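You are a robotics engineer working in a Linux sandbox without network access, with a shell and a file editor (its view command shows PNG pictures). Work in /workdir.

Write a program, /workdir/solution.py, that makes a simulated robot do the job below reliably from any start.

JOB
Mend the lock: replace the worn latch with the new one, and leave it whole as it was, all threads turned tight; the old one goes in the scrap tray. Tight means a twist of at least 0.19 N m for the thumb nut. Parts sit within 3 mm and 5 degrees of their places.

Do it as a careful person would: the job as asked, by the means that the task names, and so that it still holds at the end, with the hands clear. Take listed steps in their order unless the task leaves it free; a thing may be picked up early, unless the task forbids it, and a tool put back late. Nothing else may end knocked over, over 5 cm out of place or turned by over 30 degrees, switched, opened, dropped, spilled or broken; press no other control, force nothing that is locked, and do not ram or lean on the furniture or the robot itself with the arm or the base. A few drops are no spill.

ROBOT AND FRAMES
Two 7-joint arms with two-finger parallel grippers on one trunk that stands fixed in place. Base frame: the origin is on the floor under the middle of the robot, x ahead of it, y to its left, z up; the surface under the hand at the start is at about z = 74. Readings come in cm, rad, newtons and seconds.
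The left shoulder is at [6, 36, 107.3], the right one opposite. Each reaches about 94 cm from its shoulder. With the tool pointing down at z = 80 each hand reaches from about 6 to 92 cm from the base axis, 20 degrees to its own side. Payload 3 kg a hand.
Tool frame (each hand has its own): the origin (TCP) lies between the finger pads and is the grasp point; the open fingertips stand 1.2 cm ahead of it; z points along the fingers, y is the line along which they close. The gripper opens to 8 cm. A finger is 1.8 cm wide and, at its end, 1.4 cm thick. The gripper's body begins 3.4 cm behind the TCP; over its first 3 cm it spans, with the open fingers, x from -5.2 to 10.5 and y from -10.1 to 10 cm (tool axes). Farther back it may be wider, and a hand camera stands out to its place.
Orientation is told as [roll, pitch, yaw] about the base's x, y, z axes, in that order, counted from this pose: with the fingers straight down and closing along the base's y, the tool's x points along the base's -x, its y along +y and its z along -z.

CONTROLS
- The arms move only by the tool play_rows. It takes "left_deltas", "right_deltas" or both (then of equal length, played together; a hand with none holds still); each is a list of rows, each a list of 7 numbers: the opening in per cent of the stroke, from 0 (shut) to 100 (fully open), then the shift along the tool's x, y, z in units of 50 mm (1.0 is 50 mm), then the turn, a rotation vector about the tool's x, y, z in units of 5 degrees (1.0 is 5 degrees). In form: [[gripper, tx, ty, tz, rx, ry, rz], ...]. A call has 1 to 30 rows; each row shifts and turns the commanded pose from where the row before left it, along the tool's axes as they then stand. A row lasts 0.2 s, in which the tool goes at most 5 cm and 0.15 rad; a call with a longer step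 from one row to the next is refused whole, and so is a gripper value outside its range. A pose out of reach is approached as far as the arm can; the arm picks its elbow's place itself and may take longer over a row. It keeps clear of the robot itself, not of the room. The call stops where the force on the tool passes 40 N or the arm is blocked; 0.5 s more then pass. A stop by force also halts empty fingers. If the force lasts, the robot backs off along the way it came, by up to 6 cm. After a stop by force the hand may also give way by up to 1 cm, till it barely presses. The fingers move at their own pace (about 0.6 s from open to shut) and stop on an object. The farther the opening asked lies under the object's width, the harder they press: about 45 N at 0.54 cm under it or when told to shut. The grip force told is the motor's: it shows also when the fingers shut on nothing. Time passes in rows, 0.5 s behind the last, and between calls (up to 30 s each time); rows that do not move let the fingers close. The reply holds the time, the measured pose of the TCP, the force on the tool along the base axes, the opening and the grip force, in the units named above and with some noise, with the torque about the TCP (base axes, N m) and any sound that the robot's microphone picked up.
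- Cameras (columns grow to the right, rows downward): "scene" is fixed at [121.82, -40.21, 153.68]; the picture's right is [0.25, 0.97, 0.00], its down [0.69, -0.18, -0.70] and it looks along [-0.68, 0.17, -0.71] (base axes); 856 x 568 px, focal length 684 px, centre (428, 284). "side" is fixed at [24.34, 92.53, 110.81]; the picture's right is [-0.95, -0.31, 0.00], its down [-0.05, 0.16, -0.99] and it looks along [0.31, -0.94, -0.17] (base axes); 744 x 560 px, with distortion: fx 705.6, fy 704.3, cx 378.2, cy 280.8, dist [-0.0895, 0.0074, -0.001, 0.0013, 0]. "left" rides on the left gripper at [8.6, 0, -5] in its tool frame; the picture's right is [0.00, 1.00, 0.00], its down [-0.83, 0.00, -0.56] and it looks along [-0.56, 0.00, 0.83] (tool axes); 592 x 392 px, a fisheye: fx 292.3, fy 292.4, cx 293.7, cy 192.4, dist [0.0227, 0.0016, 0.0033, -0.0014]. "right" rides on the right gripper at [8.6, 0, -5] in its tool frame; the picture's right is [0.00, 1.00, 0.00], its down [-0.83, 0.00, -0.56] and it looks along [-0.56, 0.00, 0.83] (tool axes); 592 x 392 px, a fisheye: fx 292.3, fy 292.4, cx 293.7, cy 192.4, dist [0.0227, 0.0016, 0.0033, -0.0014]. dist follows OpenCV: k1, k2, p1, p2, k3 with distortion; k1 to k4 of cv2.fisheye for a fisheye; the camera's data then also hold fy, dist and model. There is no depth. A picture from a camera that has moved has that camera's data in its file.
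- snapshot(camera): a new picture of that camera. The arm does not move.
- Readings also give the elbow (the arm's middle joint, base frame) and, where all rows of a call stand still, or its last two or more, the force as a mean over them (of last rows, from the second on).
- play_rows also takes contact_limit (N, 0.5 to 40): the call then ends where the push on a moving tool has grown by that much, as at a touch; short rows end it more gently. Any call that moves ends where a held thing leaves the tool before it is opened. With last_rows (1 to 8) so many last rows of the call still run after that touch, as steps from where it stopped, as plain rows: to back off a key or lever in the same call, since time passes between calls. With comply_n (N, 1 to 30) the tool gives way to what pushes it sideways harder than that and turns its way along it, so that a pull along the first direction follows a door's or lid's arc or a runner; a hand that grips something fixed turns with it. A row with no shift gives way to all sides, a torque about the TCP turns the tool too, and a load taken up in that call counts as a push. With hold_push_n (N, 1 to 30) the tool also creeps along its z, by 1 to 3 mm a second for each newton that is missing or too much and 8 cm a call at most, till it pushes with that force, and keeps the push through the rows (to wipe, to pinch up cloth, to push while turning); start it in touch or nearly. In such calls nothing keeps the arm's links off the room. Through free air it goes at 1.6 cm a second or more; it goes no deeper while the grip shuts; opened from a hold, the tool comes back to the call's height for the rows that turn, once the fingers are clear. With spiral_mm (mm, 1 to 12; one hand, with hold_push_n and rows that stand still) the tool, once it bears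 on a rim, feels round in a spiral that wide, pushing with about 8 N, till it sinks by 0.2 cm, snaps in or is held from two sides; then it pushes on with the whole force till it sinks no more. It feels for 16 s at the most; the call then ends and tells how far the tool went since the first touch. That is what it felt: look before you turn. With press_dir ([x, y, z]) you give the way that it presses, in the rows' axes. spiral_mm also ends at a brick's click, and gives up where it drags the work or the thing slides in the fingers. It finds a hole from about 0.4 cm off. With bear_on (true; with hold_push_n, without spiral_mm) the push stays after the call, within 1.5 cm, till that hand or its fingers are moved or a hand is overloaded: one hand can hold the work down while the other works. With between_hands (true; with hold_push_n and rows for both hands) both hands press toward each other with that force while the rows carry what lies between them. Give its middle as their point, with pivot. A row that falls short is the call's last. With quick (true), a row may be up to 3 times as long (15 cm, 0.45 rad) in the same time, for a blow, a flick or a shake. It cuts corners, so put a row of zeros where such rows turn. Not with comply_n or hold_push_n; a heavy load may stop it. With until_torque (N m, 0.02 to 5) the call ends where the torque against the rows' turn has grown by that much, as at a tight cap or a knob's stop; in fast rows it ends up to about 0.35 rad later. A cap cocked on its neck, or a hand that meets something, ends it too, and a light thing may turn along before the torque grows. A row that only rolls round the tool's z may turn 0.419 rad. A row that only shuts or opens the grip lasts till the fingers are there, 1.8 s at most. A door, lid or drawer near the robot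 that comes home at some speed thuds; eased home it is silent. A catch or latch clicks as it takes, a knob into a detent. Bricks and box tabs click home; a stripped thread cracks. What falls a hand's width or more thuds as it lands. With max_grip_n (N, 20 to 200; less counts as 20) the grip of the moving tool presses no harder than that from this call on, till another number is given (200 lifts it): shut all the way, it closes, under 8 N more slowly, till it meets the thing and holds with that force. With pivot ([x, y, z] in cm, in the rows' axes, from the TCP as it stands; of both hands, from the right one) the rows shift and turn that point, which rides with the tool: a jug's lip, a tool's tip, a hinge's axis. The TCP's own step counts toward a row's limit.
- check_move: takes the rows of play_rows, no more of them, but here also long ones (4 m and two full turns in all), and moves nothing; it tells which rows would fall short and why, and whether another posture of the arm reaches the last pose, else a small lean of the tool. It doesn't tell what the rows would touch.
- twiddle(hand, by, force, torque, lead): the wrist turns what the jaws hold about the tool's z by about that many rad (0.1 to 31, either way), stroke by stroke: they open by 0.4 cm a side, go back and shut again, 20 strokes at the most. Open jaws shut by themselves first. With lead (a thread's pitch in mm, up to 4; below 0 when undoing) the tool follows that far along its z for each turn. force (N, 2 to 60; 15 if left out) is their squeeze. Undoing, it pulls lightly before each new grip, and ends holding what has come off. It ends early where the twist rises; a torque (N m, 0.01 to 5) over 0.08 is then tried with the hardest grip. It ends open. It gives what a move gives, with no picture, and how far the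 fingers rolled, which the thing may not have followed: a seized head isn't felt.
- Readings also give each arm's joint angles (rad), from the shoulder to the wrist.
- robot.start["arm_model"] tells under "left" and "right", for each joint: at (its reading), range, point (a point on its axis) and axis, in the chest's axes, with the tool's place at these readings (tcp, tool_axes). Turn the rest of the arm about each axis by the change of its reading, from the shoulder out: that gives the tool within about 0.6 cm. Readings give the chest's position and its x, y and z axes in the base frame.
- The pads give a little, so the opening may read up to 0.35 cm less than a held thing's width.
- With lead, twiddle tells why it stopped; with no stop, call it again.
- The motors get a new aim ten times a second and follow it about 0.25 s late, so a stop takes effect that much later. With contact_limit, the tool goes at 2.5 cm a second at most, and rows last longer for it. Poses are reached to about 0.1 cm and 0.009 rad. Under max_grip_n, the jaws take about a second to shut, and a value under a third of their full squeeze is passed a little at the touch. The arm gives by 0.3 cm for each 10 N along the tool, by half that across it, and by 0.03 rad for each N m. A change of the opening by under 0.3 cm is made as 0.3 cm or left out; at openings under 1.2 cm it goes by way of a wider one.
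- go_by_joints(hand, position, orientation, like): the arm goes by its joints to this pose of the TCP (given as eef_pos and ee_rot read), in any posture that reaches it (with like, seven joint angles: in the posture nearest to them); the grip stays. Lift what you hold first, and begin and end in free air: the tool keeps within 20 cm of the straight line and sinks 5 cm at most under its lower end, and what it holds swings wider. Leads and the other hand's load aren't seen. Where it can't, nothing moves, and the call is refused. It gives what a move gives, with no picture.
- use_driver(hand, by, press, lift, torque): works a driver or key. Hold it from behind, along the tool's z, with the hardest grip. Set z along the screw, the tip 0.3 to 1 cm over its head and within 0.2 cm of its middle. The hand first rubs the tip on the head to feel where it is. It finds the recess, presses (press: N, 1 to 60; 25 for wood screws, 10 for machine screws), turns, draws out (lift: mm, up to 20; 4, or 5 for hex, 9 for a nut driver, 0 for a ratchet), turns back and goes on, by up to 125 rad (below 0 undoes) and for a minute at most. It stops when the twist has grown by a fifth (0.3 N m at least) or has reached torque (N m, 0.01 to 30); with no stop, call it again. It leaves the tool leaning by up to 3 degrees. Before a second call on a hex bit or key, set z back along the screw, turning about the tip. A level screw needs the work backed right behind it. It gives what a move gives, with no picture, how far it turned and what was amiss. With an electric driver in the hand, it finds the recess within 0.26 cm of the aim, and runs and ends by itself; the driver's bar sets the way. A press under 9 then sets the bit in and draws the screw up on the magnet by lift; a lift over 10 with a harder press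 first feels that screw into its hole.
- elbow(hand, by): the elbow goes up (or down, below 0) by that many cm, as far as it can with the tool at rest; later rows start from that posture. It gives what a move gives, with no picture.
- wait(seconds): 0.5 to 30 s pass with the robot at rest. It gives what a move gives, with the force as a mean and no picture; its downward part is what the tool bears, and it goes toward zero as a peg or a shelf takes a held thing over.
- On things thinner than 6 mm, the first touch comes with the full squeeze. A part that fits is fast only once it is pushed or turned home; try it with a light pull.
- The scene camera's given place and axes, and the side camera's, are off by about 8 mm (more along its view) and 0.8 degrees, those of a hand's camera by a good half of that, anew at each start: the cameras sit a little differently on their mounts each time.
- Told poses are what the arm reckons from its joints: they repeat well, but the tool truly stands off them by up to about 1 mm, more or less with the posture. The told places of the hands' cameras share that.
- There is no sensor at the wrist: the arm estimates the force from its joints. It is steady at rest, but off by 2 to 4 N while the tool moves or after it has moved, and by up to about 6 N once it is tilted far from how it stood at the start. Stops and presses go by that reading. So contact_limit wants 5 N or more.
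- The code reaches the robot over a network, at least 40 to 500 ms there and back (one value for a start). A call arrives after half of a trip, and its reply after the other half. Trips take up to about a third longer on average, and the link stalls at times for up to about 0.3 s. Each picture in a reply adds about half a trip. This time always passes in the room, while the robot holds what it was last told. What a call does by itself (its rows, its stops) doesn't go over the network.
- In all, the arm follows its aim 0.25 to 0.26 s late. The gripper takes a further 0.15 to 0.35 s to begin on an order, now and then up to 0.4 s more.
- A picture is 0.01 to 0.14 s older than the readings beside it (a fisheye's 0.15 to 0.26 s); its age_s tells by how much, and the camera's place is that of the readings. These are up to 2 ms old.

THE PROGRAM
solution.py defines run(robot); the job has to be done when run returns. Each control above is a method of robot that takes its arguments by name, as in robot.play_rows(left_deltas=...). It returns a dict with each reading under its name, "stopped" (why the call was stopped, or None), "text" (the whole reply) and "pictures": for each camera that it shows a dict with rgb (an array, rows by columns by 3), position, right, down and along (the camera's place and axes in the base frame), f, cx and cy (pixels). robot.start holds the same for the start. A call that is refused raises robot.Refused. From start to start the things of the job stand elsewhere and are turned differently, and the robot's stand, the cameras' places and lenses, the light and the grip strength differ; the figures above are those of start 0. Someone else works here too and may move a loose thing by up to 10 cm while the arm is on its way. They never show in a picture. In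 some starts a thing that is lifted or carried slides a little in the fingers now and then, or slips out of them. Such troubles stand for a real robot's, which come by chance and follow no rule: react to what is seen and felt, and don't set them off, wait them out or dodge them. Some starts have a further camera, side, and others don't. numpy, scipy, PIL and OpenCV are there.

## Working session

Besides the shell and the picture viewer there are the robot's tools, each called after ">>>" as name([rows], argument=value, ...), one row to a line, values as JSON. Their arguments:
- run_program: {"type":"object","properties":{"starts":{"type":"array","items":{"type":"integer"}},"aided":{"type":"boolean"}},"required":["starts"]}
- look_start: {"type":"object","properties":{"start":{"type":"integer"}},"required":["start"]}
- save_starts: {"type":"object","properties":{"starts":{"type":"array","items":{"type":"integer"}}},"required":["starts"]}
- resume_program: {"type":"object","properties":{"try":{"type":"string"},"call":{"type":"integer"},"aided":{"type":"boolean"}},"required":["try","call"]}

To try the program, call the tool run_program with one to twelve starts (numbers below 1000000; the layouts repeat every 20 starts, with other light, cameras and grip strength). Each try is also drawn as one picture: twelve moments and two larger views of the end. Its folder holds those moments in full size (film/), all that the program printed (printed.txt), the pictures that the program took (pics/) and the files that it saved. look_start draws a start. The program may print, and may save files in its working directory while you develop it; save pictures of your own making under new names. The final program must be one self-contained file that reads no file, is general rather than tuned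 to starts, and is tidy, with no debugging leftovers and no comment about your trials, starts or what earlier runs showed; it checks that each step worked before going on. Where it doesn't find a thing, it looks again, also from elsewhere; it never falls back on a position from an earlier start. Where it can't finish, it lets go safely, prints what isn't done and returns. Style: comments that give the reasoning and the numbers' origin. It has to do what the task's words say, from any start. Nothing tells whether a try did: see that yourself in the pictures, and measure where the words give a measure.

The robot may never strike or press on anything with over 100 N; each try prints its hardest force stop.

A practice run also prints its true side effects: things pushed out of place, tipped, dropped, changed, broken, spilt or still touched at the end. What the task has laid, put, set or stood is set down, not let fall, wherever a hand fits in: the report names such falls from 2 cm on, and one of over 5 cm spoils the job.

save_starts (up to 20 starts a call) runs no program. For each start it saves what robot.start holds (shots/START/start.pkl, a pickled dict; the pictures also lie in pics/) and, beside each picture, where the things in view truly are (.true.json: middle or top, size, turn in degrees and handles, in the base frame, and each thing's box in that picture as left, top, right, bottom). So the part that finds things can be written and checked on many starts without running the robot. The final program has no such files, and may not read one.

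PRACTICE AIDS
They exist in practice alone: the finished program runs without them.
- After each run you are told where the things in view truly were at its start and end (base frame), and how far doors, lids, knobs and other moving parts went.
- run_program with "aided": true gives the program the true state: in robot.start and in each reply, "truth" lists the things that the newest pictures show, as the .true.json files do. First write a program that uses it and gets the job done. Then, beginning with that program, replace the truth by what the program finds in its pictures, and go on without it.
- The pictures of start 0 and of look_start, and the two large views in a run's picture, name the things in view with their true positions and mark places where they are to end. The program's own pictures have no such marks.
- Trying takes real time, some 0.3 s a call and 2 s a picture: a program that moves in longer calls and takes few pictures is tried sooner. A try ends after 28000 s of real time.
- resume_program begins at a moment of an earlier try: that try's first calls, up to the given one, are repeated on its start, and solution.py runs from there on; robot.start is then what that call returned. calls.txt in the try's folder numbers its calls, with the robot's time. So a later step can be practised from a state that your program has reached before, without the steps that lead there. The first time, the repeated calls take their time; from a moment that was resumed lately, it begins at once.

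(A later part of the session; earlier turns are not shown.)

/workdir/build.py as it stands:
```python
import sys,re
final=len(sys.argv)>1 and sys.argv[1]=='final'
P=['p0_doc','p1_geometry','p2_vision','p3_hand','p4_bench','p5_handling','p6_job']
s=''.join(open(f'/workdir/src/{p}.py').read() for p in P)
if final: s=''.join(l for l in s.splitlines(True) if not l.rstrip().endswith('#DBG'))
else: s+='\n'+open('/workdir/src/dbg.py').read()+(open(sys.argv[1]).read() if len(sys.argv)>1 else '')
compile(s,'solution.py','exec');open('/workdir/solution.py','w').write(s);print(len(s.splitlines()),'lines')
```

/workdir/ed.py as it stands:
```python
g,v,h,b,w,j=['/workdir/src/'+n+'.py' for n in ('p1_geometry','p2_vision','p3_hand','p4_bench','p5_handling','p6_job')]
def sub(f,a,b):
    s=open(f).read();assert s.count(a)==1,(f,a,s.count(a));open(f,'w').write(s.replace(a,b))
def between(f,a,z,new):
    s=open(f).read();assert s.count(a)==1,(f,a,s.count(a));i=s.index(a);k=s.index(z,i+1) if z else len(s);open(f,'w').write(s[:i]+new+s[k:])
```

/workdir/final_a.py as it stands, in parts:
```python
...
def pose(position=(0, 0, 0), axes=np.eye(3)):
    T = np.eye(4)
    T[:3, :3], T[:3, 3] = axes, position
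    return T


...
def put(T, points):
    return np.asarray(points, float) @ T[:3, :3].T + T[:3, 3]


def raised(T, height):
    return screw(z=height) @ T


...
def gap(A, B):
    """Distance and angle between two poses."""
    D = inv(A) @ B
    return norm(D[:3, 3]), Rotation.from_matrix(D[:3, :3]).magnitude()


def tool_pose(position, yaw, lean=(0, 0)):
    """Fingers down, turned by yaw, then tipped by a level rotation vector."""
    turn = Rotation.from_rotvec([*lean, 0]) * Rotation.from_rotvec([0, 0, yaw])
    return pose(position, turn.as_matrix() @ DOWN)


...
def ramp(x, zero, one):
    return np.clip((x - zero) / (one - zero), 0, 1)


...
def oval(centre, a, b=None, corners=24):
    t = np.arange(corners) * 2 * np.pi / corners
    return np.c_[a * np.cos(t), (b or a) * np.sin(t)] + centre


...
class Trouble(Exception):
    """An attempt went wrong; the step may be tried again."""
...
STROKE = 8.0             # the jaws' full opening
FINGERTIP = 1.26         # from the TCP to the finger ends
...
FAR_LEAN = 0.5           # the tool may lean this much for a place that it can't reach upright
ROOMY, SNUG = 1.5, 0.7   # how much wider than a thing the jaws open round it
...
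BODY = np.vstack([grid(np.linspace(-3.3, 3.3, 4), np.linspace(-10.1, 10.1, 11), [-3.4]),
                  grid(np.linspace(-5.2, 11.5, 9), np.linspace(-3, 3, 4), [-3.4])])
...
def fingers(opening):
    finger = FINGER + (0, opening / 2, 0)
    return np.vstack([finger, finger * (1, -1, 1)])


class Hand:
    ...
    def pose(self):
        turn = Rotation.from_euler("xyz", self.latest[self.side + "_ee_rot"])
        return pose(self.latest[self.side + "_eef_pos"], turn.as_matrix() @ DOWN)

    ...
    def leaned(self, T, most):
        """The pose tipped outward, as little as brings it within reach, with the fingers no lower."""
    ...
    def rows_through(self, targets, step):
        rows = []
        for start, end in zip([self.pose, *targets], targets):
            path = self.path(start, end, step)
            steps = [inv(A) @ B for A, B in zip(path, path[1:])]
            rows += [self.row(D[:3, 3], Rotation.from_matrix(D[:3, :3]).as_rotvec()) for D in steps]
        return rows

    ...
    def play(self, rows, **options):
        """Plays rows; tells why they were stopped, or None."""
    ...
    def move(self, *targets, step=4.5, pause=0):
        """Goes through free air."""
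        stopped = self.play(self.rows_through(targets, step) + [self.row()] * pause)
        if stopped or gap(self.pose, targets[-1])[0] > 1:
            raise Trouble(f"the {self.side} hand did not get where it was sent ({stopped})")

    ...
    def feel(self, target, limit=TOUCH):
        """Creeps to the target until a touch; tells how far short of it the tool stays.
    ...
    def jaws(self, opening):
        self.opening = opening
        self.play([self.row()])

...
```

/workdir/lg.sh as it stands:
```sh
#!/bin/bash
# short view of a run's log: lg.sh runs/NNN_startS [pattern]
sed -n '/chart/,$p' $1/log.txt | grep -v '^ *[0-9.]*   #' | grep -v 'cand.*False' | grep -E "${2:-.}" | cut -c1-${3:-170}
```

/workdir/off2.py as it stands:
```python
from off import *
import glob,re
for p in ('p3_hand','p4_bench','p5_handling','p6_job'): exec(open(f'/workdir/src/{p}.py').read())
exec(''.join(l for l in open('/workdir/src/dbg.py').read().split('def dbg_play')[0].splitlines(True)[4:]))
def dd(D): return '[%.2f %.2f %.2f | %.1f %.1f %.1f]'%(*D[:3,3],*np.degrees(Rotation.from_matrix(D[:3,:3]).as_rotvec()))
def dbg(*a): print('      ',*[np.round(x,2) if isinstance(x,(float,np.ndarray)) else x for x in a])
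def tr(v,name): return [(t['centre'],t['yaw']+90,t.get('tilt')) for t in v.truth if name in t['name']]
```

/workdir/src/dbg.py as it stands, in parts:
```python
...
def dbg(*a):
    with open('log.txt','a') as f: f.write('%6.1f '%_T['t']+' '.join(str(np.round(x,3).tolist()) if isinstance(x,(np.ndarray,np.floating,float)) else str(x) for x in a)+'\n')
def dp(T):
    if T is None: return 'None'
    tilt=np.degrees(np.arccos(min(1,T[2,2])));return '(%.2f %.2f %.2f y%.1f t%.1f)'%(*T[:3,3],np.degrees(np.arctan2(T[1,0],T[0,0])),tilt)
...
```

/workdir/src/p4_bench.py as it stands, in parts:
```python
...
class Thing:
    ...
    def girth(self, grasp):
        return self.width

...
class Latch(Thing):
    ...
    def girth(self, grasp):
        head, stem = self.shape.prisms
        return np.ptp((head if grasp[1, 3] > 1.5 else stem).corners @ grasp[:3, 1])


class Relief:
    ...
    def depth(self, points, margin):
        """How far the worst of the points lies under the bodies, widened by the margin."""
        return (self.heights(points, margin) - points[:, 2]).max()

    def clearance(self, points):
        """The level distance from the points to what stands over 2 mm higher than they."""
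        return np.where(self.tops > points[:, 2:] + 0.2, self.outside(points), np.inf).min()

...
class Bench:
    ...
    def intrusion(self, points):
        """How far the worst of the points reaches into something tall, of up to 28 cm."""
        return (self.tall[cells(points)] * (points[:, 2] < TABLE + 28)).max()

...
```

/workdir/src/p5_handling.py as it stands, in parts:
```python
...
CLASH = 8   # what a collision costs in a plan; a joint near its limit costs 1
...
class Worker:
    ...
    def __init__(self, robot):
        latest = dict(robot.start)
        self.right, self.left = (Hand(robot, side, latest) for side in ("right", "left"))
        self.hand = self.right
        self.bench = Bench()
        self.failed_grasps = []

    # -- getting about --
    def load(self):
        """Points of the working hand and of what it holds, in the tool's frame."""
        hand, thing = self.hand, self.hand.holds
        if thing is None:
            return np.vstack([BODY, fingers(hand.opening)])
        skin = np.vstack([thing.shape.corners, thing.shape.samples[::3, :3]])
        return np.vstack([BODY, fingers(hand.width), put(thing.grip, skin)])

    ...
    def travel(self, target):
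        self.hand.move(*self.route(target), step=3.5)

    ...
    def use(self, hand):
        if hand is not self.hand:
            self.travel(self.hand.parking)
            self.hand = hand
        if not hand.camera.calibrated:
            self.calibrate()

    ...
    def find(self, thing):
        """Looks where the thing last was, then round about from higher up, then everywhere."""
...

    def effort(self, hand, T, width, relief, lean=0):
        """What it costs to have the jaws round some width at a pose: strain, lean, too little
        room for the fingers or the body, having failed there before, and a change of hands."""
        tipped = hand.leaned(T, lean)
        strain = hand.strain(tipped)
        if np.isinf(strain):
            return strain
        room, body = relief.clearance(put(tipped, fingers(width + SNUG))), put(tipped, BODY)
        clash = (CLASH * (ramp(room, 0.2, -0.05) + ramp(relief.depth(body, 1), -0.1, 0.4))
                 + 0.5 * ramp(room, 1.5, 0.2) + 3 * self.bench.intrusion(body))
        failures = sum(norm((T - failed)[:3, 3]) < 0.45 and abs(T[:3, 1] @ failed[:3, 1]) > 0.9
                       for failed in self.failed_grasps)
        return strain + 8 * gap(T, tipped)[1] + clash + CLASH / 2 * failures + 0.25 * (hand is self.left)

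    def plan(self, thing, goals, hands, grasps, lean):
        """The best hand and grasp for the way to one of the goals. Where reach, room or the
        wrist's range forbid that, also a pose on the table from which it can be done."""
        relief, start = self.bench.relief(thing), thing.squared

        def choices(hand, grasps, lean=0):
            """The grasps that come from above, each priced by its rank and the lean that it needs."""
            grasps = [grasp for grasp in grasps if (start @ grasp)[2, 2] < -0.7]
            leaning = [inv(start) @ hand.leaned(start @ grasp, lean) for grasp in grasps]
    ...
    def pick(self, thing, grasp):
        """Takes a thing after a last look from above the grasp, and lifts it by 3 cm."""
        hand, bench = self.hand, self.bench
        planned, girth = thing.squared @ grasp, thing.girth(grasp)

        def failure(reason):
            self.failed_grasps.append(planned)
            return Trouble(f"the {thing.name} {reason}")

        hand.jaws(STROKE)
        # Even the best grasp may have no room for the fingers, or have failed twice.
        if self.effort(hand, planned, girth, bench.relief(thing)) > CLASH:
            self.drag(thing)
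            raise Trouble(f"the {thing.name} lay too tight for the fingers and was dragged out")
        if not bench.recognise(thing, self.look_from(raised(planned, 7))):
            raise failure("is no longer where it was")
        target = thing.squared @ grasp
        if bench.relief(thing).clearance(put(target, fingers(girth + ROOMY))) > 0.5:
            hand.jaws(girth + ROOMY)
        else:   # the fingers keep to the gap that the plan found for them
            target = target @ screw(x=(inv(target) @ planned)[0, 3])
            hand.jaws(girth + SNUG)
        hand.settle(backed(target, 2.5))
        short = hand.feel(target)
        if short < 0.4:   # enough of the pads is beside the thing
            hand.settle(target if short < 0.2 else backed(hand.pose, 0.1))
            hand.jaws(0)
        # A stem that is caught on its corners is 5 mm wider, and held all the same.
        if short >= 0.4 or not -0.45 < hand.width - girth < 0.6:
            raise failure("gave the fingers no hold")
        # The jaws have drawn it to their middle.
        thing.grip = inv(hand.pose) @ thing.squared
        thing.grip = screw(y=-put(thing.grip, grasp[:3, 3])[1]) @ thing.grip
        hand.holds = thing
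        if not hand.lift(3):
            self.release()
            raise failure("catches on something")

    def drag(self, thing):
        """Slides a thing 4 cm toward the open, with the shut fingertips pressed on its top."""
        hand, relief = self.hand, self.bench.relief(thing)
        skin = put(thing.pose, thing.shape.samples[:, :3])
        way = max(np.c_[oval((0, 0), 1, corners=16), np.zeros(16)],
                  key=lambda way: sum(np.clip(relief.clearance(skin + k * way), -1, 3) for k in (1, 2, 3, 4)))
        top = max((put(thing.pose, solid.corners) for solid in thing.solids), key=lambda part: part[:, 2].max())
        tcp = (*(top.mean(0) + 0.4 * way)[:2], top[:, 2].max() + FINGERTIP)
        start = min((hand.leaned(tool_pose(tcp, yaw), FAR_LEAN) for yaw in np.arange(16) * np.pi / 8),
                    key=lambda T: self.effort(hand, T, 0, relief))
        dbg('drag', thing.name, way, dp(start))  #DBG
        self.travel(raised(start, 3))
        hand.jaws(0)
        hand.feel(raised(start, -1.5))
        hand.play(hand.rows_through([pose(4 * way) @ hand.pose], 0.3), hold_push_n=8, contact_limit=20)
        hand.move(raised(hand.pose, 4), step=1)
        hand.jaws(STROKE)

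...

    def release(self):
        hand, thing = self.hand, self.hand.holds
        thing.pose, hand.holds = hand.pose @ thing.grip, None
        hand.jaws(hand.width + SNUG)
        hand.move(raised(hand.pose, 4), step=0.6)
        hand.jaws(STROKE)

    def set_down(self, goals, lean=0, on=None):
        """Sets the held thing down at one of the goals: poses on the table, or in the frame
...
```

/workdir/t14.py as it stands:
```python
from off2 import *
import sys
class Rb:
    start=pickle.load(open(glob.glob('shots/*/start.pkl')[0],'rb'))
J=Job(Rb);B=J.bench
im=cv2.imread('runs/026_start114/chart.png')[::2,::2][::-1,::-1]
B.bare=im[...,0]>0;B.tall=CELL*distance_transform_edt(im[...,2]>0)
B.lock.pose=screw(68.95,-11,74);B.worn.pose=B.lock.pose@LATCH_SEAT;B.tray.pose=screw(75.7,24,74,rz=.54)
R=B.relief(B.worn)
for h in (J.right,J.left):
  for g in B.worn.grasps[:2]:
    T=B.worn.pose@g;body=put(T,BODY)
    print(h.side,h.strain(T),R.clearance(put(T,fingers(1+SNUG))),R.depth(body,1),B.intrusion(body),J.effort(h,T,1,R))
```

```bash
cd /workdir && for d in runs/02[2-6]_start*; do echo $d $(tail -1 $d/printed.txt | cut -c1-100); done; ./lg.sh runs/026_start100 'plan|drag|TROUBLE|DROP|RECOV|roll' | tail -48 | head -16;  ./lg.sh runs/026_start11[013] 'drag' 2>/dev/null| head; grep -c drag runs/026_start11[013]/log.txt
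```

```text
runs/022_start41 The lock is mended.
runs/022_start43 Trouble: the right hand did not get where it was sent (stopped in row 13 (right hand): the arm was b
runs/022_start46 Stopped: too many attempts failed. Not done: fit the new latch; put the cover on; screw the first th
runs/022_start47 The lock is mended.
runs/022_start48 Stopped: too many attempts failed. Not done: put the worn latch in the scrap tray; fit the new latch
runs/022_start50 The lock is mended.
runs/022_start51 Stopped: too many attempts failed. Not done: put the worn latch in the scrap tray; fit the new latch
runs/022_start52 Stopped: too many attempts failed. Not done: fit the new latch; put the cover on; screw the first th
runs/023_start41 Stopped: too many attempts failed. Not done: fit the new latch; put the cover on; screw the first th
runs/023_start43 Stopped: too many attempts failed. Not done: put the worn latch in the scrap tray; fit the new latch
runs/023_start46 The lock is mended.
runs/023_start47 The lock is mended.
runs/023_start48 The lock is mended.
runs/023_start50 The lock is mended.
runs/023_start51 The lock is mended.
runs/023_start52 The lock is mended.
runs/024_start100 Stopped: too many attempts failed. Not done: take the first thumb nut off; take the second thumb nut
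runs/024_start101 The lock is mended.
runs/024_start102 The lock is mended.
runs/024_start103 The lock is mended.
runs/024_start104 The lock is mended.
runs/024_start105 The lock is mended.
runs/024_start106 The lock is mended.
runs/024_start107 The lock is mended.
runs/024_start108 The lock is mended.
runs/024_start109 The lock is mended.
runs/025_start100 Stopped: too many attempts failed. Not done: take the first thumb nut off; take the second thumb nut
runs/025_start101 The lock is mended.
runs/025_start102 The lock is mended.
runs/025_start104 The lock is mended.
runs/025_start105 The lock is mended.
runs/025_start108 The lock is mended.
runs/025_start109 The lock is mended.
runs/026_start100 [146, 'STUCK']
runs/026_start110 [137, 191, 78, 160, 159, 8, 551, 147, 121, 67]
runs/026_start111 [83, 275, 188, 159, 200, 112, 195, 102, 113, 79]
runs/026_start112 [155, 155, 189, 'STUCK']
runs/026_start113 [224, 53, 104, 233, 17, 357, 84, 17, 126, 128]
runs/026_start114
 693.4 TROUBLE the place for the new latch is taken
 716.7 roll over (47.62 5.17 74.83 y-129.4 t91.8) 0.0 right 1.535 [43.35, 8.118, 77.236] [46.695, 7.999, 76.664]
 735.3 plan new latch (47.81 5.03 73.99 y4.6 t2.2) cost 0.497 right [-0.00 -1.40 1.45 | 0.0 0.0 90.0] stop None
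 791.1 RECOVERED 146
 800.1 plan new latch (66.26 -17.86 76.20 y-0.2 t0.0) cost 0.987 right [0.00 -1.40 1.45 | 0.0 -0.0 90.0] stop None
 819.0 TROUBLE the new latch slipped out of the fingers
 858.6 plan new latch (64.05 -19.68 76.75 y-35.6 t5.0) cost 8.997 right [0.00 -1.40 1.45 | 0.0 0.0 90.0] stop None
 862.2 drag new latch [0.707, 0.707, 0.0] (63.23 -20.98 79.57 y-90.0 t180.0)
 877.0 TROUBLE the new latch lay too tight for the fingers and was dragged out
 887.6 plan new latch (65.24 -18.82 76.64 y-40.4 t3.7) cost 8.997 right [-0.00 -1.40 1.45 | 0.0 -0.0 90.0] stop None
 891.3 drag new latch [0.707, 0.707, 0.0] (67.82 -15.66 79.42 y180.0 t180.0)
 905.9 TROUBLE the new latch lay too tight for the fingers and was dragged out
 914.2 plan new latch (65.22 -18.77 76.71 y-40.9 t4.8) cost 8.997 right [0.00 -1.40 1.45 | -0.0 0.0 90.0] stop None
 917.8 drag new latch [0.707, 0.707, 0.0] (64.25 -19.96 79.53 y-67.5 t180.0)
 932.8 TROUBLE the new latch lay too tight for the fingers and was dragged out
 944.1 plan new latch (65.21 -18.80 76.69 y-40.7 t4.5) cost 8.997 right [0.00 -1.40 1.45 | 0.0 -0.0 90.0] stop None
runs/026_start110/log.txt:0
runs/026_start111/log.txt:6
runs/026_start113/log.txt:0
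```

```bash
cd /workdir && cp -r src src_026 && cat > e5.py <<'E'
from ed import *
sub(w,'''        self.failed_grasps = []
''','''        self.failed_grasps, self.drags = [], []
''')
between(w,'    def effort(self','    def plan(self','''    def failures(self, T):
        """How often a grasp at this pose has failed."""
        return sum(norm((T - failed)[:3, 3]) < 0.45 and abs(T[:3, 1] @ failed[:3, 1]) > 0.9
                   for failed in self.failed_grasps)

    def effort(self, hand, T, width, relief, lean=0):
        """What it costs to have the jaws round some width at a pose: strain, lean, too little
        room for the fingers or the body, having failed there before, and a change of hands."""
        tipped = hand.leaned(T, lean)
        strain = hand.strain(tipped)
        if np.isinf(strain):
            return strain
        tips, body = put(tipped, fingers(width + SNUG)), put(tipped, BODY)
        room = relief.clearance(tips)
        clash = (CLASH * (ramp(room, 0.2, -0.05) + ramp(relief.depth(body, 1), -0.1, 0.4) + self.failures(T) / 2)
                 + 0.5 * ramp(room, 1.5, 0.2) + 2 * max(0, relief.depth(tips, 0)) + 3 * self.bench.intrusion(body))
        return strain + 8 * gap(T, tipped)[1] + clash + 0.25 * (hand is self.left)

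''')
sub(w,'''        # Even the best grasp may have no room for the fingers, or have failed twice.
        if self.effort(hand, planned, girth, bench.relief(thing)) > CLASH:
            self.drag(thing)
            raise Trouble(f"the {thing.name} lay too tight for the fingers and was dragged out")
''','')
sub(w,'if short < 0.4:   # enough of the pads is beside the thing','if short < 0.6:   # 3 mm of the pads are still beside a stem')
sub(w,'if short >= 0.4 or','if short >= 0.6 or')
between(w,'    def drag(self','    def release(self','''    def is_hemmed_in(self, thing, grasp):
        """Whether even this, the best grasp, has no room for the hand or has failed twice. The
        map of tall things is 1.5 cm too wide, and a leaflet leans back by as much again."""
        T = thing.squared @ grasp
        return (self.bench.relief(thing).clearance(put(T, fingers(thing.girth(grasp) + SNUG))) < -0.1
                or self.bench.intrusion(put(T, BODY)) > 3 or self.failures(T) >= 2)

    def drag(self, thing, grasp):
        """Slides a thing 4 cm to where the grasp has more room, with the shut fingertips pressed
        on its top. A way that has been tried counts less, since the thing may be wedged."""
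        hand, relief = self.hand, self.bench.relief(thing)
        skin = put(thing.pose, thing.shape.samples[:, :3])
        top = max((put(thing.pose, solid.corners) for solid in thing.solids), key=lambda part: part[:, 2].max())
        tcp = (*top.mean(0)[:2], top[:, 2].max() + FINGERTIP)
        start = min((hand.leaned(tool_pose(tcp, yaw), FAR_LEAN) for yaw in np.arange(16) * np.pi / 8),
                    key=lambda T: self.effort(hand, T, 0, relief))

        def cost(way):
            blocked = sum(ramp(relief.clearance(skin + k * way), 1, -0.2) for k in (1, 2, 3, 4))
            tried = sum(way @ earlier > 0.6 for earlier in self.drags)
            return (CLASH * (blocked / 2 + tried) + self.effort(hand, pose(4 * way) @ start, 0, relief)
                    + self.effort(hand, pose(4 * way) @ thing.squared @ grasp, thing.girth(grasp), relief, FAR_LEAN))

        way = min(np.c_[oval((0, 0), 1, corners=16), np.zeros(16)], key=cost)
        self.drags.append(way)
        dbg('drag', thing.name, way, cost(way), dp(start))  #DBG
        self.travel(raised(start, 3))
        hand.jaws(0)
        hand.feel(raised(start, -1.5))
        hand.play(hand.rows_through([pose(4 * way) @ hand.pose], 0.3), hold_push_n=8, contact_limit=20)
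        hand.move(raised(hand.pose, 4), step=1)
        hand.jaws(STROKE)

    def fetch(self, thing, goals, hands, grasps, lean=0):
        """Gets the thing into a hand that can bring it to one of the goals."""
        for round_ in range(4):
            hand, grasp, stop = self.plan(thing, goals, hands, grasps, lean)
            self.use(hand)
            if round_ == 0 and self.is_hemmed_in(thing, grasp):
                self.drag(thing, grasp)
            else:
                self.pick(thing, grasp)
                if stop is None:
                    return
                self.set_down([stop])
            self.find(thing)
        raise Trouble(f"the {thing.name} could not be turned the right way")

''')
E
python3 e5.py && python3 t12.py 2>&1 | tail -22 | cut -c1-200; python3 t14.py
```

```text
       plan worn latch (61.20 -11.80 76.20 y0.0 t0.0) cost 1.01 left [0.00 -1.40 1.45 | 0.0 0.0 -90.0] stop None
0.907332181930542
       plan worn latch (61.20 -11.80 76.20 y0.0 t0.0) cost 8.47 right [0.00 -1.40 1.45 | 0.0 0.0 90.0] stop (68.00 5.00 74.00 y-90.0 t0.0)
6.051758527755737
       plan worn latch (61.20 -11.80 76.20 y0.0 t0.0) cost 1.01 left [0.00 -1.40 1.45 | 0.0 0.0 -90.0] stop None
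0.8083329200744629
       plan worn latch (61.20 -11.80 76.20 y0.0 t0.0) cost 1.69 right [0.00 -1.40 1.45 | 0.0 0.0 90.0] stop None
0.9248058795928955
       plan new latch (50.00 10.00 74.00 y0.0 t0.0) cost 0.5 right [0.00 -1.40 1.45 | 0.0 0.0 90.0] stop None
0.003762483596801758
       plan new latch (50.00 10.00 74.00 y171.9 t0.0) cost 3.01 right [-0.00 -1.40 1.45 | 0.0 0.0 -90.0] stop (50.00 5.00 74.00 y90.0 t0.0)
1.5895237922668457
       plan new latch (60.00 35.00 74.00 y0.0 t0.0) cost 3.51 left [0.00 -1.40 1.45 | 0.0 0.0 -90.0] stop (62.00 11.00 74.00 y0.0 t0.0)
1.4567625522613525
       plan new latch (45.00 -30.00 74.00 y114.6 t0.0) cost 3.01 right [0.00 -1.40 1.45 | 0.0 0.0 -90.0] stop (44.00 -34.00 74.00 y45.0 t0.0)
1.3420774936676025
       plan worn latch (81.65 0.50 74.00 y0.0 t0.0) cost 10.1 right [0.00 -4.40 1.99 | -5.7 -14.2 89.5] stop (71.00 8.00 74.00 y-45.0 t0.0)
7.811605215072632
       plan worn latch (81.65 0.50 74.00 y85.9 t0.0) cost 9.87 right [-0.00 2.60 2.27 | -12.9 3.3 89.6] stop (71.00 8.00 74.00 y90.0 t0.0)
7.9354753494262695
       plan worn latch (86.00 3.00 74.00 y143.2 t0.0) cost 12.65 right [0.00 2.60 2.61 | -29.2 -8.9 -88.1] stop (71.00 8.00 74.00 y90.0 t0.0)
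7.981470346450806
right 0.0 0.20649776494057193 -1.5500000000000114 1.8027756377319946 5.905827772834225
right inf 0.20649776494057193 -1.5500000000000114 1.8027756377319946 inf
left inf 0.20649776494057193 -1.5500000000000114 1.8027756377319946 inf
left 1.875310454873322 0.20649776494057193 -1.5500000000000114 1.8027756377319946 8.031138227707547
```

```bash
cd /workdir && python3 - <<'E'
import json,glob,numpy as np
for s in range(20):
    T=json.load(open(f'shots/{s}/pics/000_scene.true.json'))['things']
    g=lambda n:[t for t in T if n in t['name']]
    w=g('worn')[0]['centre'] if g('worn') else None;l=g('leaflet')
    if not l or not w: print(s,'none',w);continue
    l=l[0];a=np.radians(l['yaw']);d=np.array(w[:2])-l['centre'][:2]
    u=np.array([np.cos(a),np.sin(a)]);n=np.array([-u[1],u[0]])
    print(s,w[:2],l['centre'][:2],l['size'],'along',round(abs(d@u)-l['size'][0]/2,1),'across',round(abs(d@n)-l['size'][1]/2,1))
E
python3 build.py x_drop.py
```

```text
0 [66.2, -17.8] [88.0, -41.2] [42.0, 19.3, 26.5] along 0.4 across 14.1
1 [61.2, -7.8] [90.9, -25.2] [42.0, 19.3, 26.5] along -12.5 across 23.7
2 [61.2, -7.8] [89.6, -19.8] [42.0, 19.3, 26.5] along -17.8 across 21.0
3 none [66.2, -2.8, 77.0]
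4 none [61.2, -7.8, 77.0]
5 [66.2, -12.8] [89.9, -29.5] [42.0, 19.3, 26.5] along -3.1 across 13.1
6 [66.2, -7.8] [95.9, -19.9] [42.0, 19.3, 26.5] along -9.4 across 20.3
7 [66.2, -12.8] [94.3, -23.5] [42.0, 19.3, 26.5] along -12.3 across 19.1
8 none [61.2, -7.8, 77.0]
9 none [66.2, -12.8, 77.0]
10 [61.2, -2.8] [87.2, -13.7] [42.0, 19.3, 26.5] along -13.3 across 17.5
11 none [66.2, -2.8, 77.0]
12 [61.2, -12.8] [91.2, -30.8] [42.0, 19.3, 26.5] along 0.0 across 18.3
13 none [61.2, -7.8, 77.0]
14 [71.2, -7.8] [90.8, -26.0] [42.0, 19.3, 26.5] along -1.8 across 9.0
15 none [61.2, -12.8, 77.0]
16 [61.2, -7.8] [89.5, -24.1] [42.0, 19.3, 26.5] along -12.0 across 21.8
17 [61.2, -7.8] [88.5, -22.8] [42.0, 19.3, 26.5] along 0.6 across 12.8
18 none [61.2, -7.8, 77.0]
19 [61.2, -7.8] [84.3, -22.4] [42.0, 19.3, 26.5] along -2.3 across 10.2
1782 lines
```

>>> run_program(starts=[114,112,100,115,116,117], aided=true)

```text
start 114: the program ran to its end; ended at 3146 s after 1442 calls; force stops 2, the hardest at 40 N; side effects: none; picture: runs/027_start114/film.png
truly, at the start (base frame, cm): new latch middle [46.4, 5.9, 74.8], turned -18.0 degrees; lock cover middle [69.0, -11.0, 79.0], turned -90.0 degrees; thumb nut middle [68.6, -7.6, 79.2], turned -90.0 degrees; thumb nut middle [65.2, -17.0, 79.2], turned -90.0 degrees; worn latch middle [71.2, -7.8, 77.0], turned -90.0 degrees; lock scrap top [75.5, 23.5, 74.4], turned 121.0 degrees; cover rest middle [72.0, -35.5, 74.6], turned -90.0 degrees; leaflet middle [90.8, -26.0, 87.3], turned -87.0 degrees; scrap tray middle [75.5, 23.5, 75.5], turned 121.0 degrees
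truly, at the end (base frame, cm): new latch middle [71.2, -7.8, 77.0], turned -90.0 degrees; lock cover middle [71.9, -35.5, 76.2], turned -89.0 degrees; thumb nut middle [55.8, -7.4, 74.9], turned -90.0 degrees; thumb nut middle [59.4, -16.1, 74.9], turned -43.0 degrees; worn latch middle [75.8, 23.9, 75.2], turned -87.0 degrees; lock scrap top [75.5, 23.5, 74.4], turned 121.0 degrees; cover rest middle [72.0, -35.5, 74.6], turned -90.0 degrees; leaflet middle [94.2, -26.8, 87.3], turned -94.0 degrees; scrap tray middle [75.5, 23.5, 75.5], turned 121.0 degrees
[88, 210, 692, 144, 101, 113, 183, 179, 121, 185]

start 112: the program ran to its end; ended at 2597 s after 1151 calls; force stops 0; side effects: none; picture: runs/027_start112/film.png
truly, at the start (base frame, cm): new latch middle [59.2, 13.3, 74.8], turned 56.0 degrees; lock cover middle [59.0, -16.0, 79.0], turned -90.0 degrees; thumb nut middle [58.6, -12.6, 79.2], turned -90.0 degrees; thumb nut middle [55.2, -22.0, 79.2], turned -90.0 degrees; worn latch middle [61.2, -12.8, 77.0], turned -90.0 degrees; lock scrap top [74.2, 8.9, 74.4], turned -124.0 degrees; scrap tray middle [74.2, 8.9, 75.5], turned -124.0 degrees; cover rest middle [62.0, -40.5, 74.6], turned -90.0 degrees; leaflet middle [91.2, -30.8, 87.3], turned -84.0 degrees
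truly, at the end (base frame, cm): new latch middle [61.2, -12.8, 77.0], turned -90.0 degrees; lock cover middle [61.9, -40.5, 76.2], turned -90.0 degrees; thumb nut middle [44.0, -16.0, 74.9], turned -119.0 degrees; thumb nut middle [41.0, -25.0, 74.9], turned -122.0 degrees; worn latch middle [74.7, 8.6, 75.2], turned -152.0 degrees; lock scrap top [74.2, 8.9, 74.4], turned -124.0 degrees; scrap tray middle [74.2, 8.9, 75.5], turned -124.0 degrees; cover rest middle [62.0, -40.5, 74.6], turned -90.0 degrees; leaflet middle [91.2, -30.8, 87.3], turned -84.0 degrees
[150, 10, 71, 184, 187, 116, 185, 224, 210, 182]

start 100: the program ran to its end; ended at 3148 s after 1501 calls; force stops 0; side effects: none; picture: runs/027_start100/film.png
truly, at the start (base frame, cm): new latch middle [52.2, -5.3, 74.8], turned 44.0 degrees; lock cover middle [64.0, -21.0, 79.0], turned -90.0 degrees; thumb nut middle [63.6, -17.6, 79.2], turned -90.0 degrees; thumb nut middle [60.2, -27.0, 79.2], turned -90.0 degrees; worn latch middle [66.2, -17.8, 77.0], turned -90.0 degrees; lock scrap top [86.0, -8.7, 74.4], turned -100.0 degrees; cover rest middle [67.0, -45.5, 74.6], turned -90.0 degrees; leaflet middle [88.0, -41.2, 87.3], turned -95.0 degrees
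truly, at the end (base frame, cm): new latch middle [58.8, 6.4, 74.9], turned -85.0 degrees; lock cover middle [67.1, -45.4, 76.2], turned -90.0 degrees; thumb nut middle [50.0, -19.0, 74.9], turned -174.0 degrees; thumb nut middle [46.9, -28.0, 74.9], turned -124.0 degrees; worn latch middle [86.0, -9.4, 75.2], turned 106.0 degrees; lock scrap top [86.0, -8.7, 74.4], turned -100.0 degrees; scrap tray middle [86.0, -8.7, 75.5], turned -100.0 degrees
truly, parts that move: red mailer tuck flap turns from 90 (shut) to 0 (open) degrees: -0 at the start, -0 to -0 on the way, -0 at the end
[122, 279, 209, 237, 163, 158, 57, 362, 123, 'STUCK']

start 115: the program ran to its end; ended at 2398 s after 1141 calls; force stops 1, the hardest at 40 N; side effects: none; picture: runs/027_start115/film.png
truly, at the start (base frame, cm): new latch middle [57.7, 10.8, 74.8], turned -91.0 degrees; lock cover middle [59.0, -16.0, 79.0], turned -90.0 degrees; thumb nut middle [58.6, -12.6, 79.2], turned -90.0 degrees; thumb nut middle [55.2, -22.0, 79.2], turned -90.0 degrees; worn latch middle [61.2, -12.8, 77.0], turned -90.0 degrees; lock scrap top [74.8, 2.7, 74.4], turned -88.0 degrees; cover rest middle [62.0, -40.5, 74.6], turned -90.0 degrees; scrap tray middle [74.8, 2.7, 75.5], turned -88.0 degrees
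truly, at the end (base frame, cm): new latch middle [61.2, -12.9, 77.0], turned -90.0 degrees; lock cover middle [61.9, -40.6, 76.2], turned -90.0 degrees; thumb nut middle [43.6, -12.8, 74.9], turned -111.0 degrees; thumb nut middle [43.9, -21.8, 74.9], turned -118.0 degrees; worn latch middle [73.9, 3.4, 75.2], turned 63.0 degrees; lock scrap top [74.8, 2.7, 74.4], turned -89.0 degrees; scrap tray middle [74.8, 2.7, 75.5], turned -89.0 degrees; cover rest middle [62.0, -40.5, 74.6], turned -90.0 degrees; leaflet middle [84.5, -35.4, 87.3], turned -88.0 degrees
[167, 192, 48, 127, 111, 187, 151, 64, 103, 193]

start 116: the program ran to its end; ended at 1394 s after 569 calls; force stops 0; side effects: none; picture: runs/027_start116/film.png
truly, at the start (base frame, cm): new latch middle [51.1, 7.1, 74.8], turned 158.0 degrees; lock cover middle [59.0, -11.0, 79.0], turned -90.0 degrees; thumb nut middle [58.6, -7.6, 79.2], turned -90.0 degrees; thumb nut middle [55.2, -17.0, 79.2], turned -90.0 degrees; worn latch middle [61.2, -7.8, 77.0], turned -90.0 degrees; lock scrap top [75.9, 11.9, 74.4], turned -92.0 degrees; cover rest middle [62.0, -35.5, 74.6], turned -90.0 degrees; scrap tray middle [75.9, 11.9, 75.5], turned -92.0 degrees
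truly, at the end (base frame, cm): new latch middle [62.8, 1.4, 76.0], turned -116.0 degrees; lock cover middle [62.0, -35.6, 76.2], turned -90.0 degrees; thumb nut middle [44.0, -10.1, 74.9], turned -117.0 degrees; thumb nut middle [44.1, -19.0, 74.9], turned -122.0 degrees; worn latch middle [75.9, 11.8, 75.2], turned -92.0 degrees; lock scrap top [75.9, 11.9, 74.4], turned -92.0 degrees; scrap tray middle [75.9, 11.9, 75.5], turned -92.0 degrees; leaflet middle [89.5, -24.1, 87.3], turned -104.0 degrees; oat flaker middle [56.0, -87.3, 101.8], turned 0.0 degrees; cover rest middle [62.0, -35.5, 74.6], turned -90.0 degrees
['STUCK']

start 117: the program ran to its end; ended at 1941 s after 860 calls; force stops 0; side effects: none; picture: runs/027_start117/film.png
truly, at the start (base frame, cm): new latch middle [55.3, 10.0, 74.8], turned -107.0 degrees; lock cover middle [59.0, -11.0, 79.0], turned -90.0 degrees; thumb nut middle [58.6, -7.6, 79.2], turned -90.0 degrees; thumb nut middle [55.2, -17.0, 79.2], turned -90.0 degrees; worn latch middle [61.2, -7.8, 77.0], turned -90.0 degrees; lock scrap top [73.5, 15.7, 74.4], turned -68.0 degrees; cover rest middle [62.0, -35.5, 74.6], turned -90.0 degrees; scrap tray middle [73.5, 15.7, 75.5], turned -68.0 degrees; leaflet middle [88.5, -22.8, 87.3], turned -75.0 degrees
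truly, at the end (base frame, cm): new latch middle [63.7, 3.8, 75.8], turned -102.0 degrees; lock cover middle [62.0, -35.6, 76.2], turned -90.0 degrees; thumb nut middle [43.9, -7.1, 74.9], turned -109.0 degrees; thumb nut middle [46.6, -16.3, 74.9], turned -34.0 degrees; worn latch middle [73.8, 15.7, 75.2], turned -53.0 degrees; lock scrap top [73.5, 15.7, 74.4], turned -68.0 degrees; scrap tray middle [73.5, 15.7, 75.5], turned -68.0 degrees; leaflet middle [88.5, -22.8, 87.3], turned -75.0 degrees; cover rest middle [62.0, -35.5, 74.6], turned -90.0 degrees
[123, 179, 197, 178, 'STUCK']
```

```bash
cd /workdir && for s in 100 116 117; do echo == $s; ./lg.sh runs/027_start$s 'plan|drag|TROUBLE|DROP|RECOV|roll|searched|expected' 150 | tac | sed '/DROP/q' | tac | head -24; done
```

```text
== 100
2520.4 DROP (58.40 -13.99 79.84 y-18.4 t0.1)
2532.4    expected new latch (59.39 -15.34 81.45 y92.1 t96.5) 0.025
2532.4    searched new latch (53.42 -8.73 75.58 y162.9 t174.3) 0.774
2548.7    expected new latch (53.48 -8.73 75.49 y162.8 t176.0) 0.864
2548.7 roll over (53.48 -8.73 75.49 y162.8 t176.0) 0.214 right 1.272 [57.58, -7.013, 77.119] [54.476, -6.058, 76.601]
2568.3    expected new latch (52.77 -8.67 74.49 y-17.2 t10.8) 0.068
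2568.3    searched new latch (51.22 -8.15 74.90 y40.5 t88.3) 0.745
2568.3 roll over (51.22 -8.15 74.90 y40.5 t88.3) 0.409 right 1.198 [56.311, -7.138, 77.487] [52.997, -5.842, 76.8]
2593.9    expected new latch (50.47 -7.71 75.21 y84.0 t93.4) 0.377
2593.9    searched new latch (50.99 -8.01 74.03 y-28.0 t1.1) 0.868
2593.9 plan new latch (50.99 -8.00 74.01 y-28.0 t0.0) cost 0.497 right [-0.00 -1.40 1.45 | -0.0 0.0 90.0] stop None
2648.4    expected new latch (66.29 -17.86 76.21 y0.2 t0.0) 0.738
2648.4    searched new latch (66.30 -17.87 76.27 y0.4 t2.3) 0.809
2648.4 RECOVERED 123
2665.4    expected new latch (66.30 -17.86 76.20 y0.2 t0.0) 0.738
2665.4    searched new latch (66.28 -17.89 76.30 y0.1 t2.3) 0.818
2665.4 plan new latch (66.28 -17.89 76.30 y0.1 t2.3) cost 0.992 right [0.00 -1.40 1.45 | 0.0 -0.0 90.0] stop None
2691.6 TROUBLE the new latch slipped out of the fingers
2703.8    expected new latch (66.61 -12.91 76.20 y11.0 t0.0) 0.075
2703.8    searched new latch (67.18 -19.21 77.34 y0.4 t11.4) 0.831
2720.7    expected new latch (67.16 -19.24 77.25 y-0.2 t13.0) 0.917
2729.3    expected new latch (67.15 -19.22 77.25 y-0.1 t13.0) 0.904
2729.3 plan new latch (67.15 -19.22 77.25 y-0.1 t13.0) cost 4.382 right [0.00 -4.20 1.45 | 0.0 -0.0 90.0] stop (68.00 2.00 74.00 y0.0 t0.0)
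2749.0 TROUBLE the new latch slipped out of the fingers
== 116
 771.9 DROP (60.84 -0.12 79.76 y3.4 t0.2)
 785.1    expected new latch (61.30 0.79 79.39 y3.7 t29.8) 0.08
 785.1    searched new latch (63.35 0.33 76.90 y151.3 t160.8) 0.746
 804.8    expected new latch (63.40 0.38 76.83 y151.5 t160.6) 0.79
 804.8 roll over (63.40 0.38 76.83 y151.5 t160.6) 0.25 left -2.127 [67.658, 0.705, 77.94] [64.312, 2.784, 77.045]
 848.1    expected new latch (63.34 0.29 76.61 y151.5 t160.4) 0.84
 848.1 roll over (63.34 0.29 76.61 y151.5 t160.4) 0.25 left -2.127 [67.601, 0.614, 77.72] [64.414, 2.596, 76.926]
 890.4    expected new latch (63.21 0.53 76.59 y153.2 t162.2) 0.841
 890.4 roll over (63.21 0.53 76.59 y153.2 t162.2) 0.25 left -2.086 [67.459, 1.046, 77.694] [64.212, 2.886, 76.912]
 933.0    expected new latch (63.17 0.67 76.57 y155.7 t162.5) 0.857
 933.0 roll over (63.17 0.67 76.57 y155.7 t162.5) 0.25 left -2.043 [67.389, 1.379, 77.67] [64.082, 3.066, 76.899]
 977.4    expected new latch (63.12 0.82 76.53 y157.0 t162.1) 0.844
 977.4 roll over (63.12 0.82 76.53 y157.0 t162.1) 0.25 left -2.022 [67.331, 1.616, 77.649] [64.006, 3.226, 76.887]
1019.3    expected new latch (63.17 0.81 76.54 y157.2 t166.1) 0.809
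1019.3 roll over (63.17 0.81 76.54 y157.2 t166.1) 0.25 left -1.995 [67.354, 1.75, 77.603] [64.022, 3.254, 76.863]
1062.3    expected new latch (63.14 0.99 76.47 y156.3 t166.9) 0.825
1062.3 roll over (63.14 0.99 76.47 y156.3 t166.9) 0.25 left -2.008 [67.334, 1.88, 77.534] [64.075, 3.402, 76.825]
1105.2    expected new latch (63.12 1.09 76.44 y157.4 t165.0) 0.831
1105.2 roll over (63.12 1.09 76.44 y157.4 t165.0) 0.25 left -1.998 [67.313, 2.015, 77.545] [64.03, 3.509, 76.831]
1147.0    expected new latch (63.03 1.30 76.44 y155.2 t165.2) 0.819
1147.0 roll over (63.03 1.30 76.44 y155.2 t165.2) 0.25 left -2.037 [67.258, 2.066, 77.555] [64.029, 3.691, 76.836]
1189.2    expected new latch (62.55 1.32 75.18 y-28.4 t18.7) 0.414
1189.2    searched new latch (62.23 1.71 76.40 y164.1 t135.7) 0.912
1189.2 roll over (62.23 1.71 76.40 y164.1 t135.7) 0.25 left -2.019 [66.702, 2.495, 78.041] [63.076, 4.24, 77.099]
== 117
1604.1 DROP (63.83 3.42 79.79 y5.2 t0.2)
1618.1    expected new latch (63.87 3.47 76.20 y-4.4 t0.0) 0.248
1618.1    searched new latch (64.26 3.74 76.39 y166.8 t169.1) 0.861
1636.6    expected new latch (64.24 3.77 76.33 y167.0 t168.2) 0.861
1636.6 roll over (64.24 3.77 76.33 y167.0 t168.2) 0.173 right 1.322 [68.218, 5.5, 77.504] [64.756, 6.379, 76.809]
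1658.5    expected new latch (63.36 3.88 75.16 y-16.6 t27.2) 0.458
1658.5    searched new latch (63.21 4.04 76.35 y174.9 t136.0) 0.897
1658.5 roll over (63.21 4.04 76.35 y174.9 t136.0) 0.275 right 1.363 [67.38, 5.925, 78.089] [63.403, 6.766, 77.125]
1687.9    expected new latch (63.21 4.03 76.40 y175.1 t135.8) 0.888
1687.9 roll over (63.21 4.03 76.40 y175.1 t135.8) 0.266 right 1.361 [67.387, 5.904, 78.131] [63.377, 6.759, 77.148]
1708.4    expected new latch (63.22 4.02 76.38 y175.1 t135.8) 0.888
1708.4 roll over (63.22 4.02 76.38 y175.1 t135.8) 0.264 right 1.36 [67.392, 5.885, 78.105] [63.404, 6.737, 77.134]
1729.6    expected new latch (63.22 4.03 76.35 y174.9 t135.7) 0.901
1729.6 roll over (63.22 4.03 76.35 y174.9 t135.7) 0.27 right 1.361 [67.396, 5.902, 78.088] [63.422, 6.749, 77.125]
1750.3    expected new latch (63.20 4.02 76.40 y175.0 t135.2) 0.872
1750.3 roll over (63.20 4.02 76.40 y175.0 t135.2) 0.258 right 1.359 [67.383, 5.886, 78.144] [63.364, 6.749, 77.155]
1770.9    expected new latch (63.23 4.03 76.37 y175.0 t135.6) 0.897
1770.9 roll over (63.23 4.03 76.37 y175.0 t135.6) 0.272 right 1.361 [67.403, 5.907, 78.107] [63.414, 6.757, 77.135]
1793.9    expected new latch (63.21 4.01 76.35 y174.9 t136.0) 0.917
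1793.9 roll over (63.21 4.01 76.35 y174.9 t136.0) 0.262 right 1.36 [67.382, 5.882, 78.087] [63.409, 6.731, 77.124]
1814.5    expected new latch (63.21 4.00 76.42 y175.1 t135.5) 0.869
1814.5 roll over (63.21 4.00 76.42 y175.1 t135.5) 0.257 right 1.36 [67.393, 5.87, 78.16] [63.361, 6.735, 77.163]
1835.0    expected new latch (63.24 4.03 76.34 y175.0 t135.3) 0.904
1835.0 roll over (63.24 4.03 76.34 y175.0 t135.3) 0.278 right 1.361 [67.417, 5.902, 78.083] [63.446, 6.749, 77.122]
```

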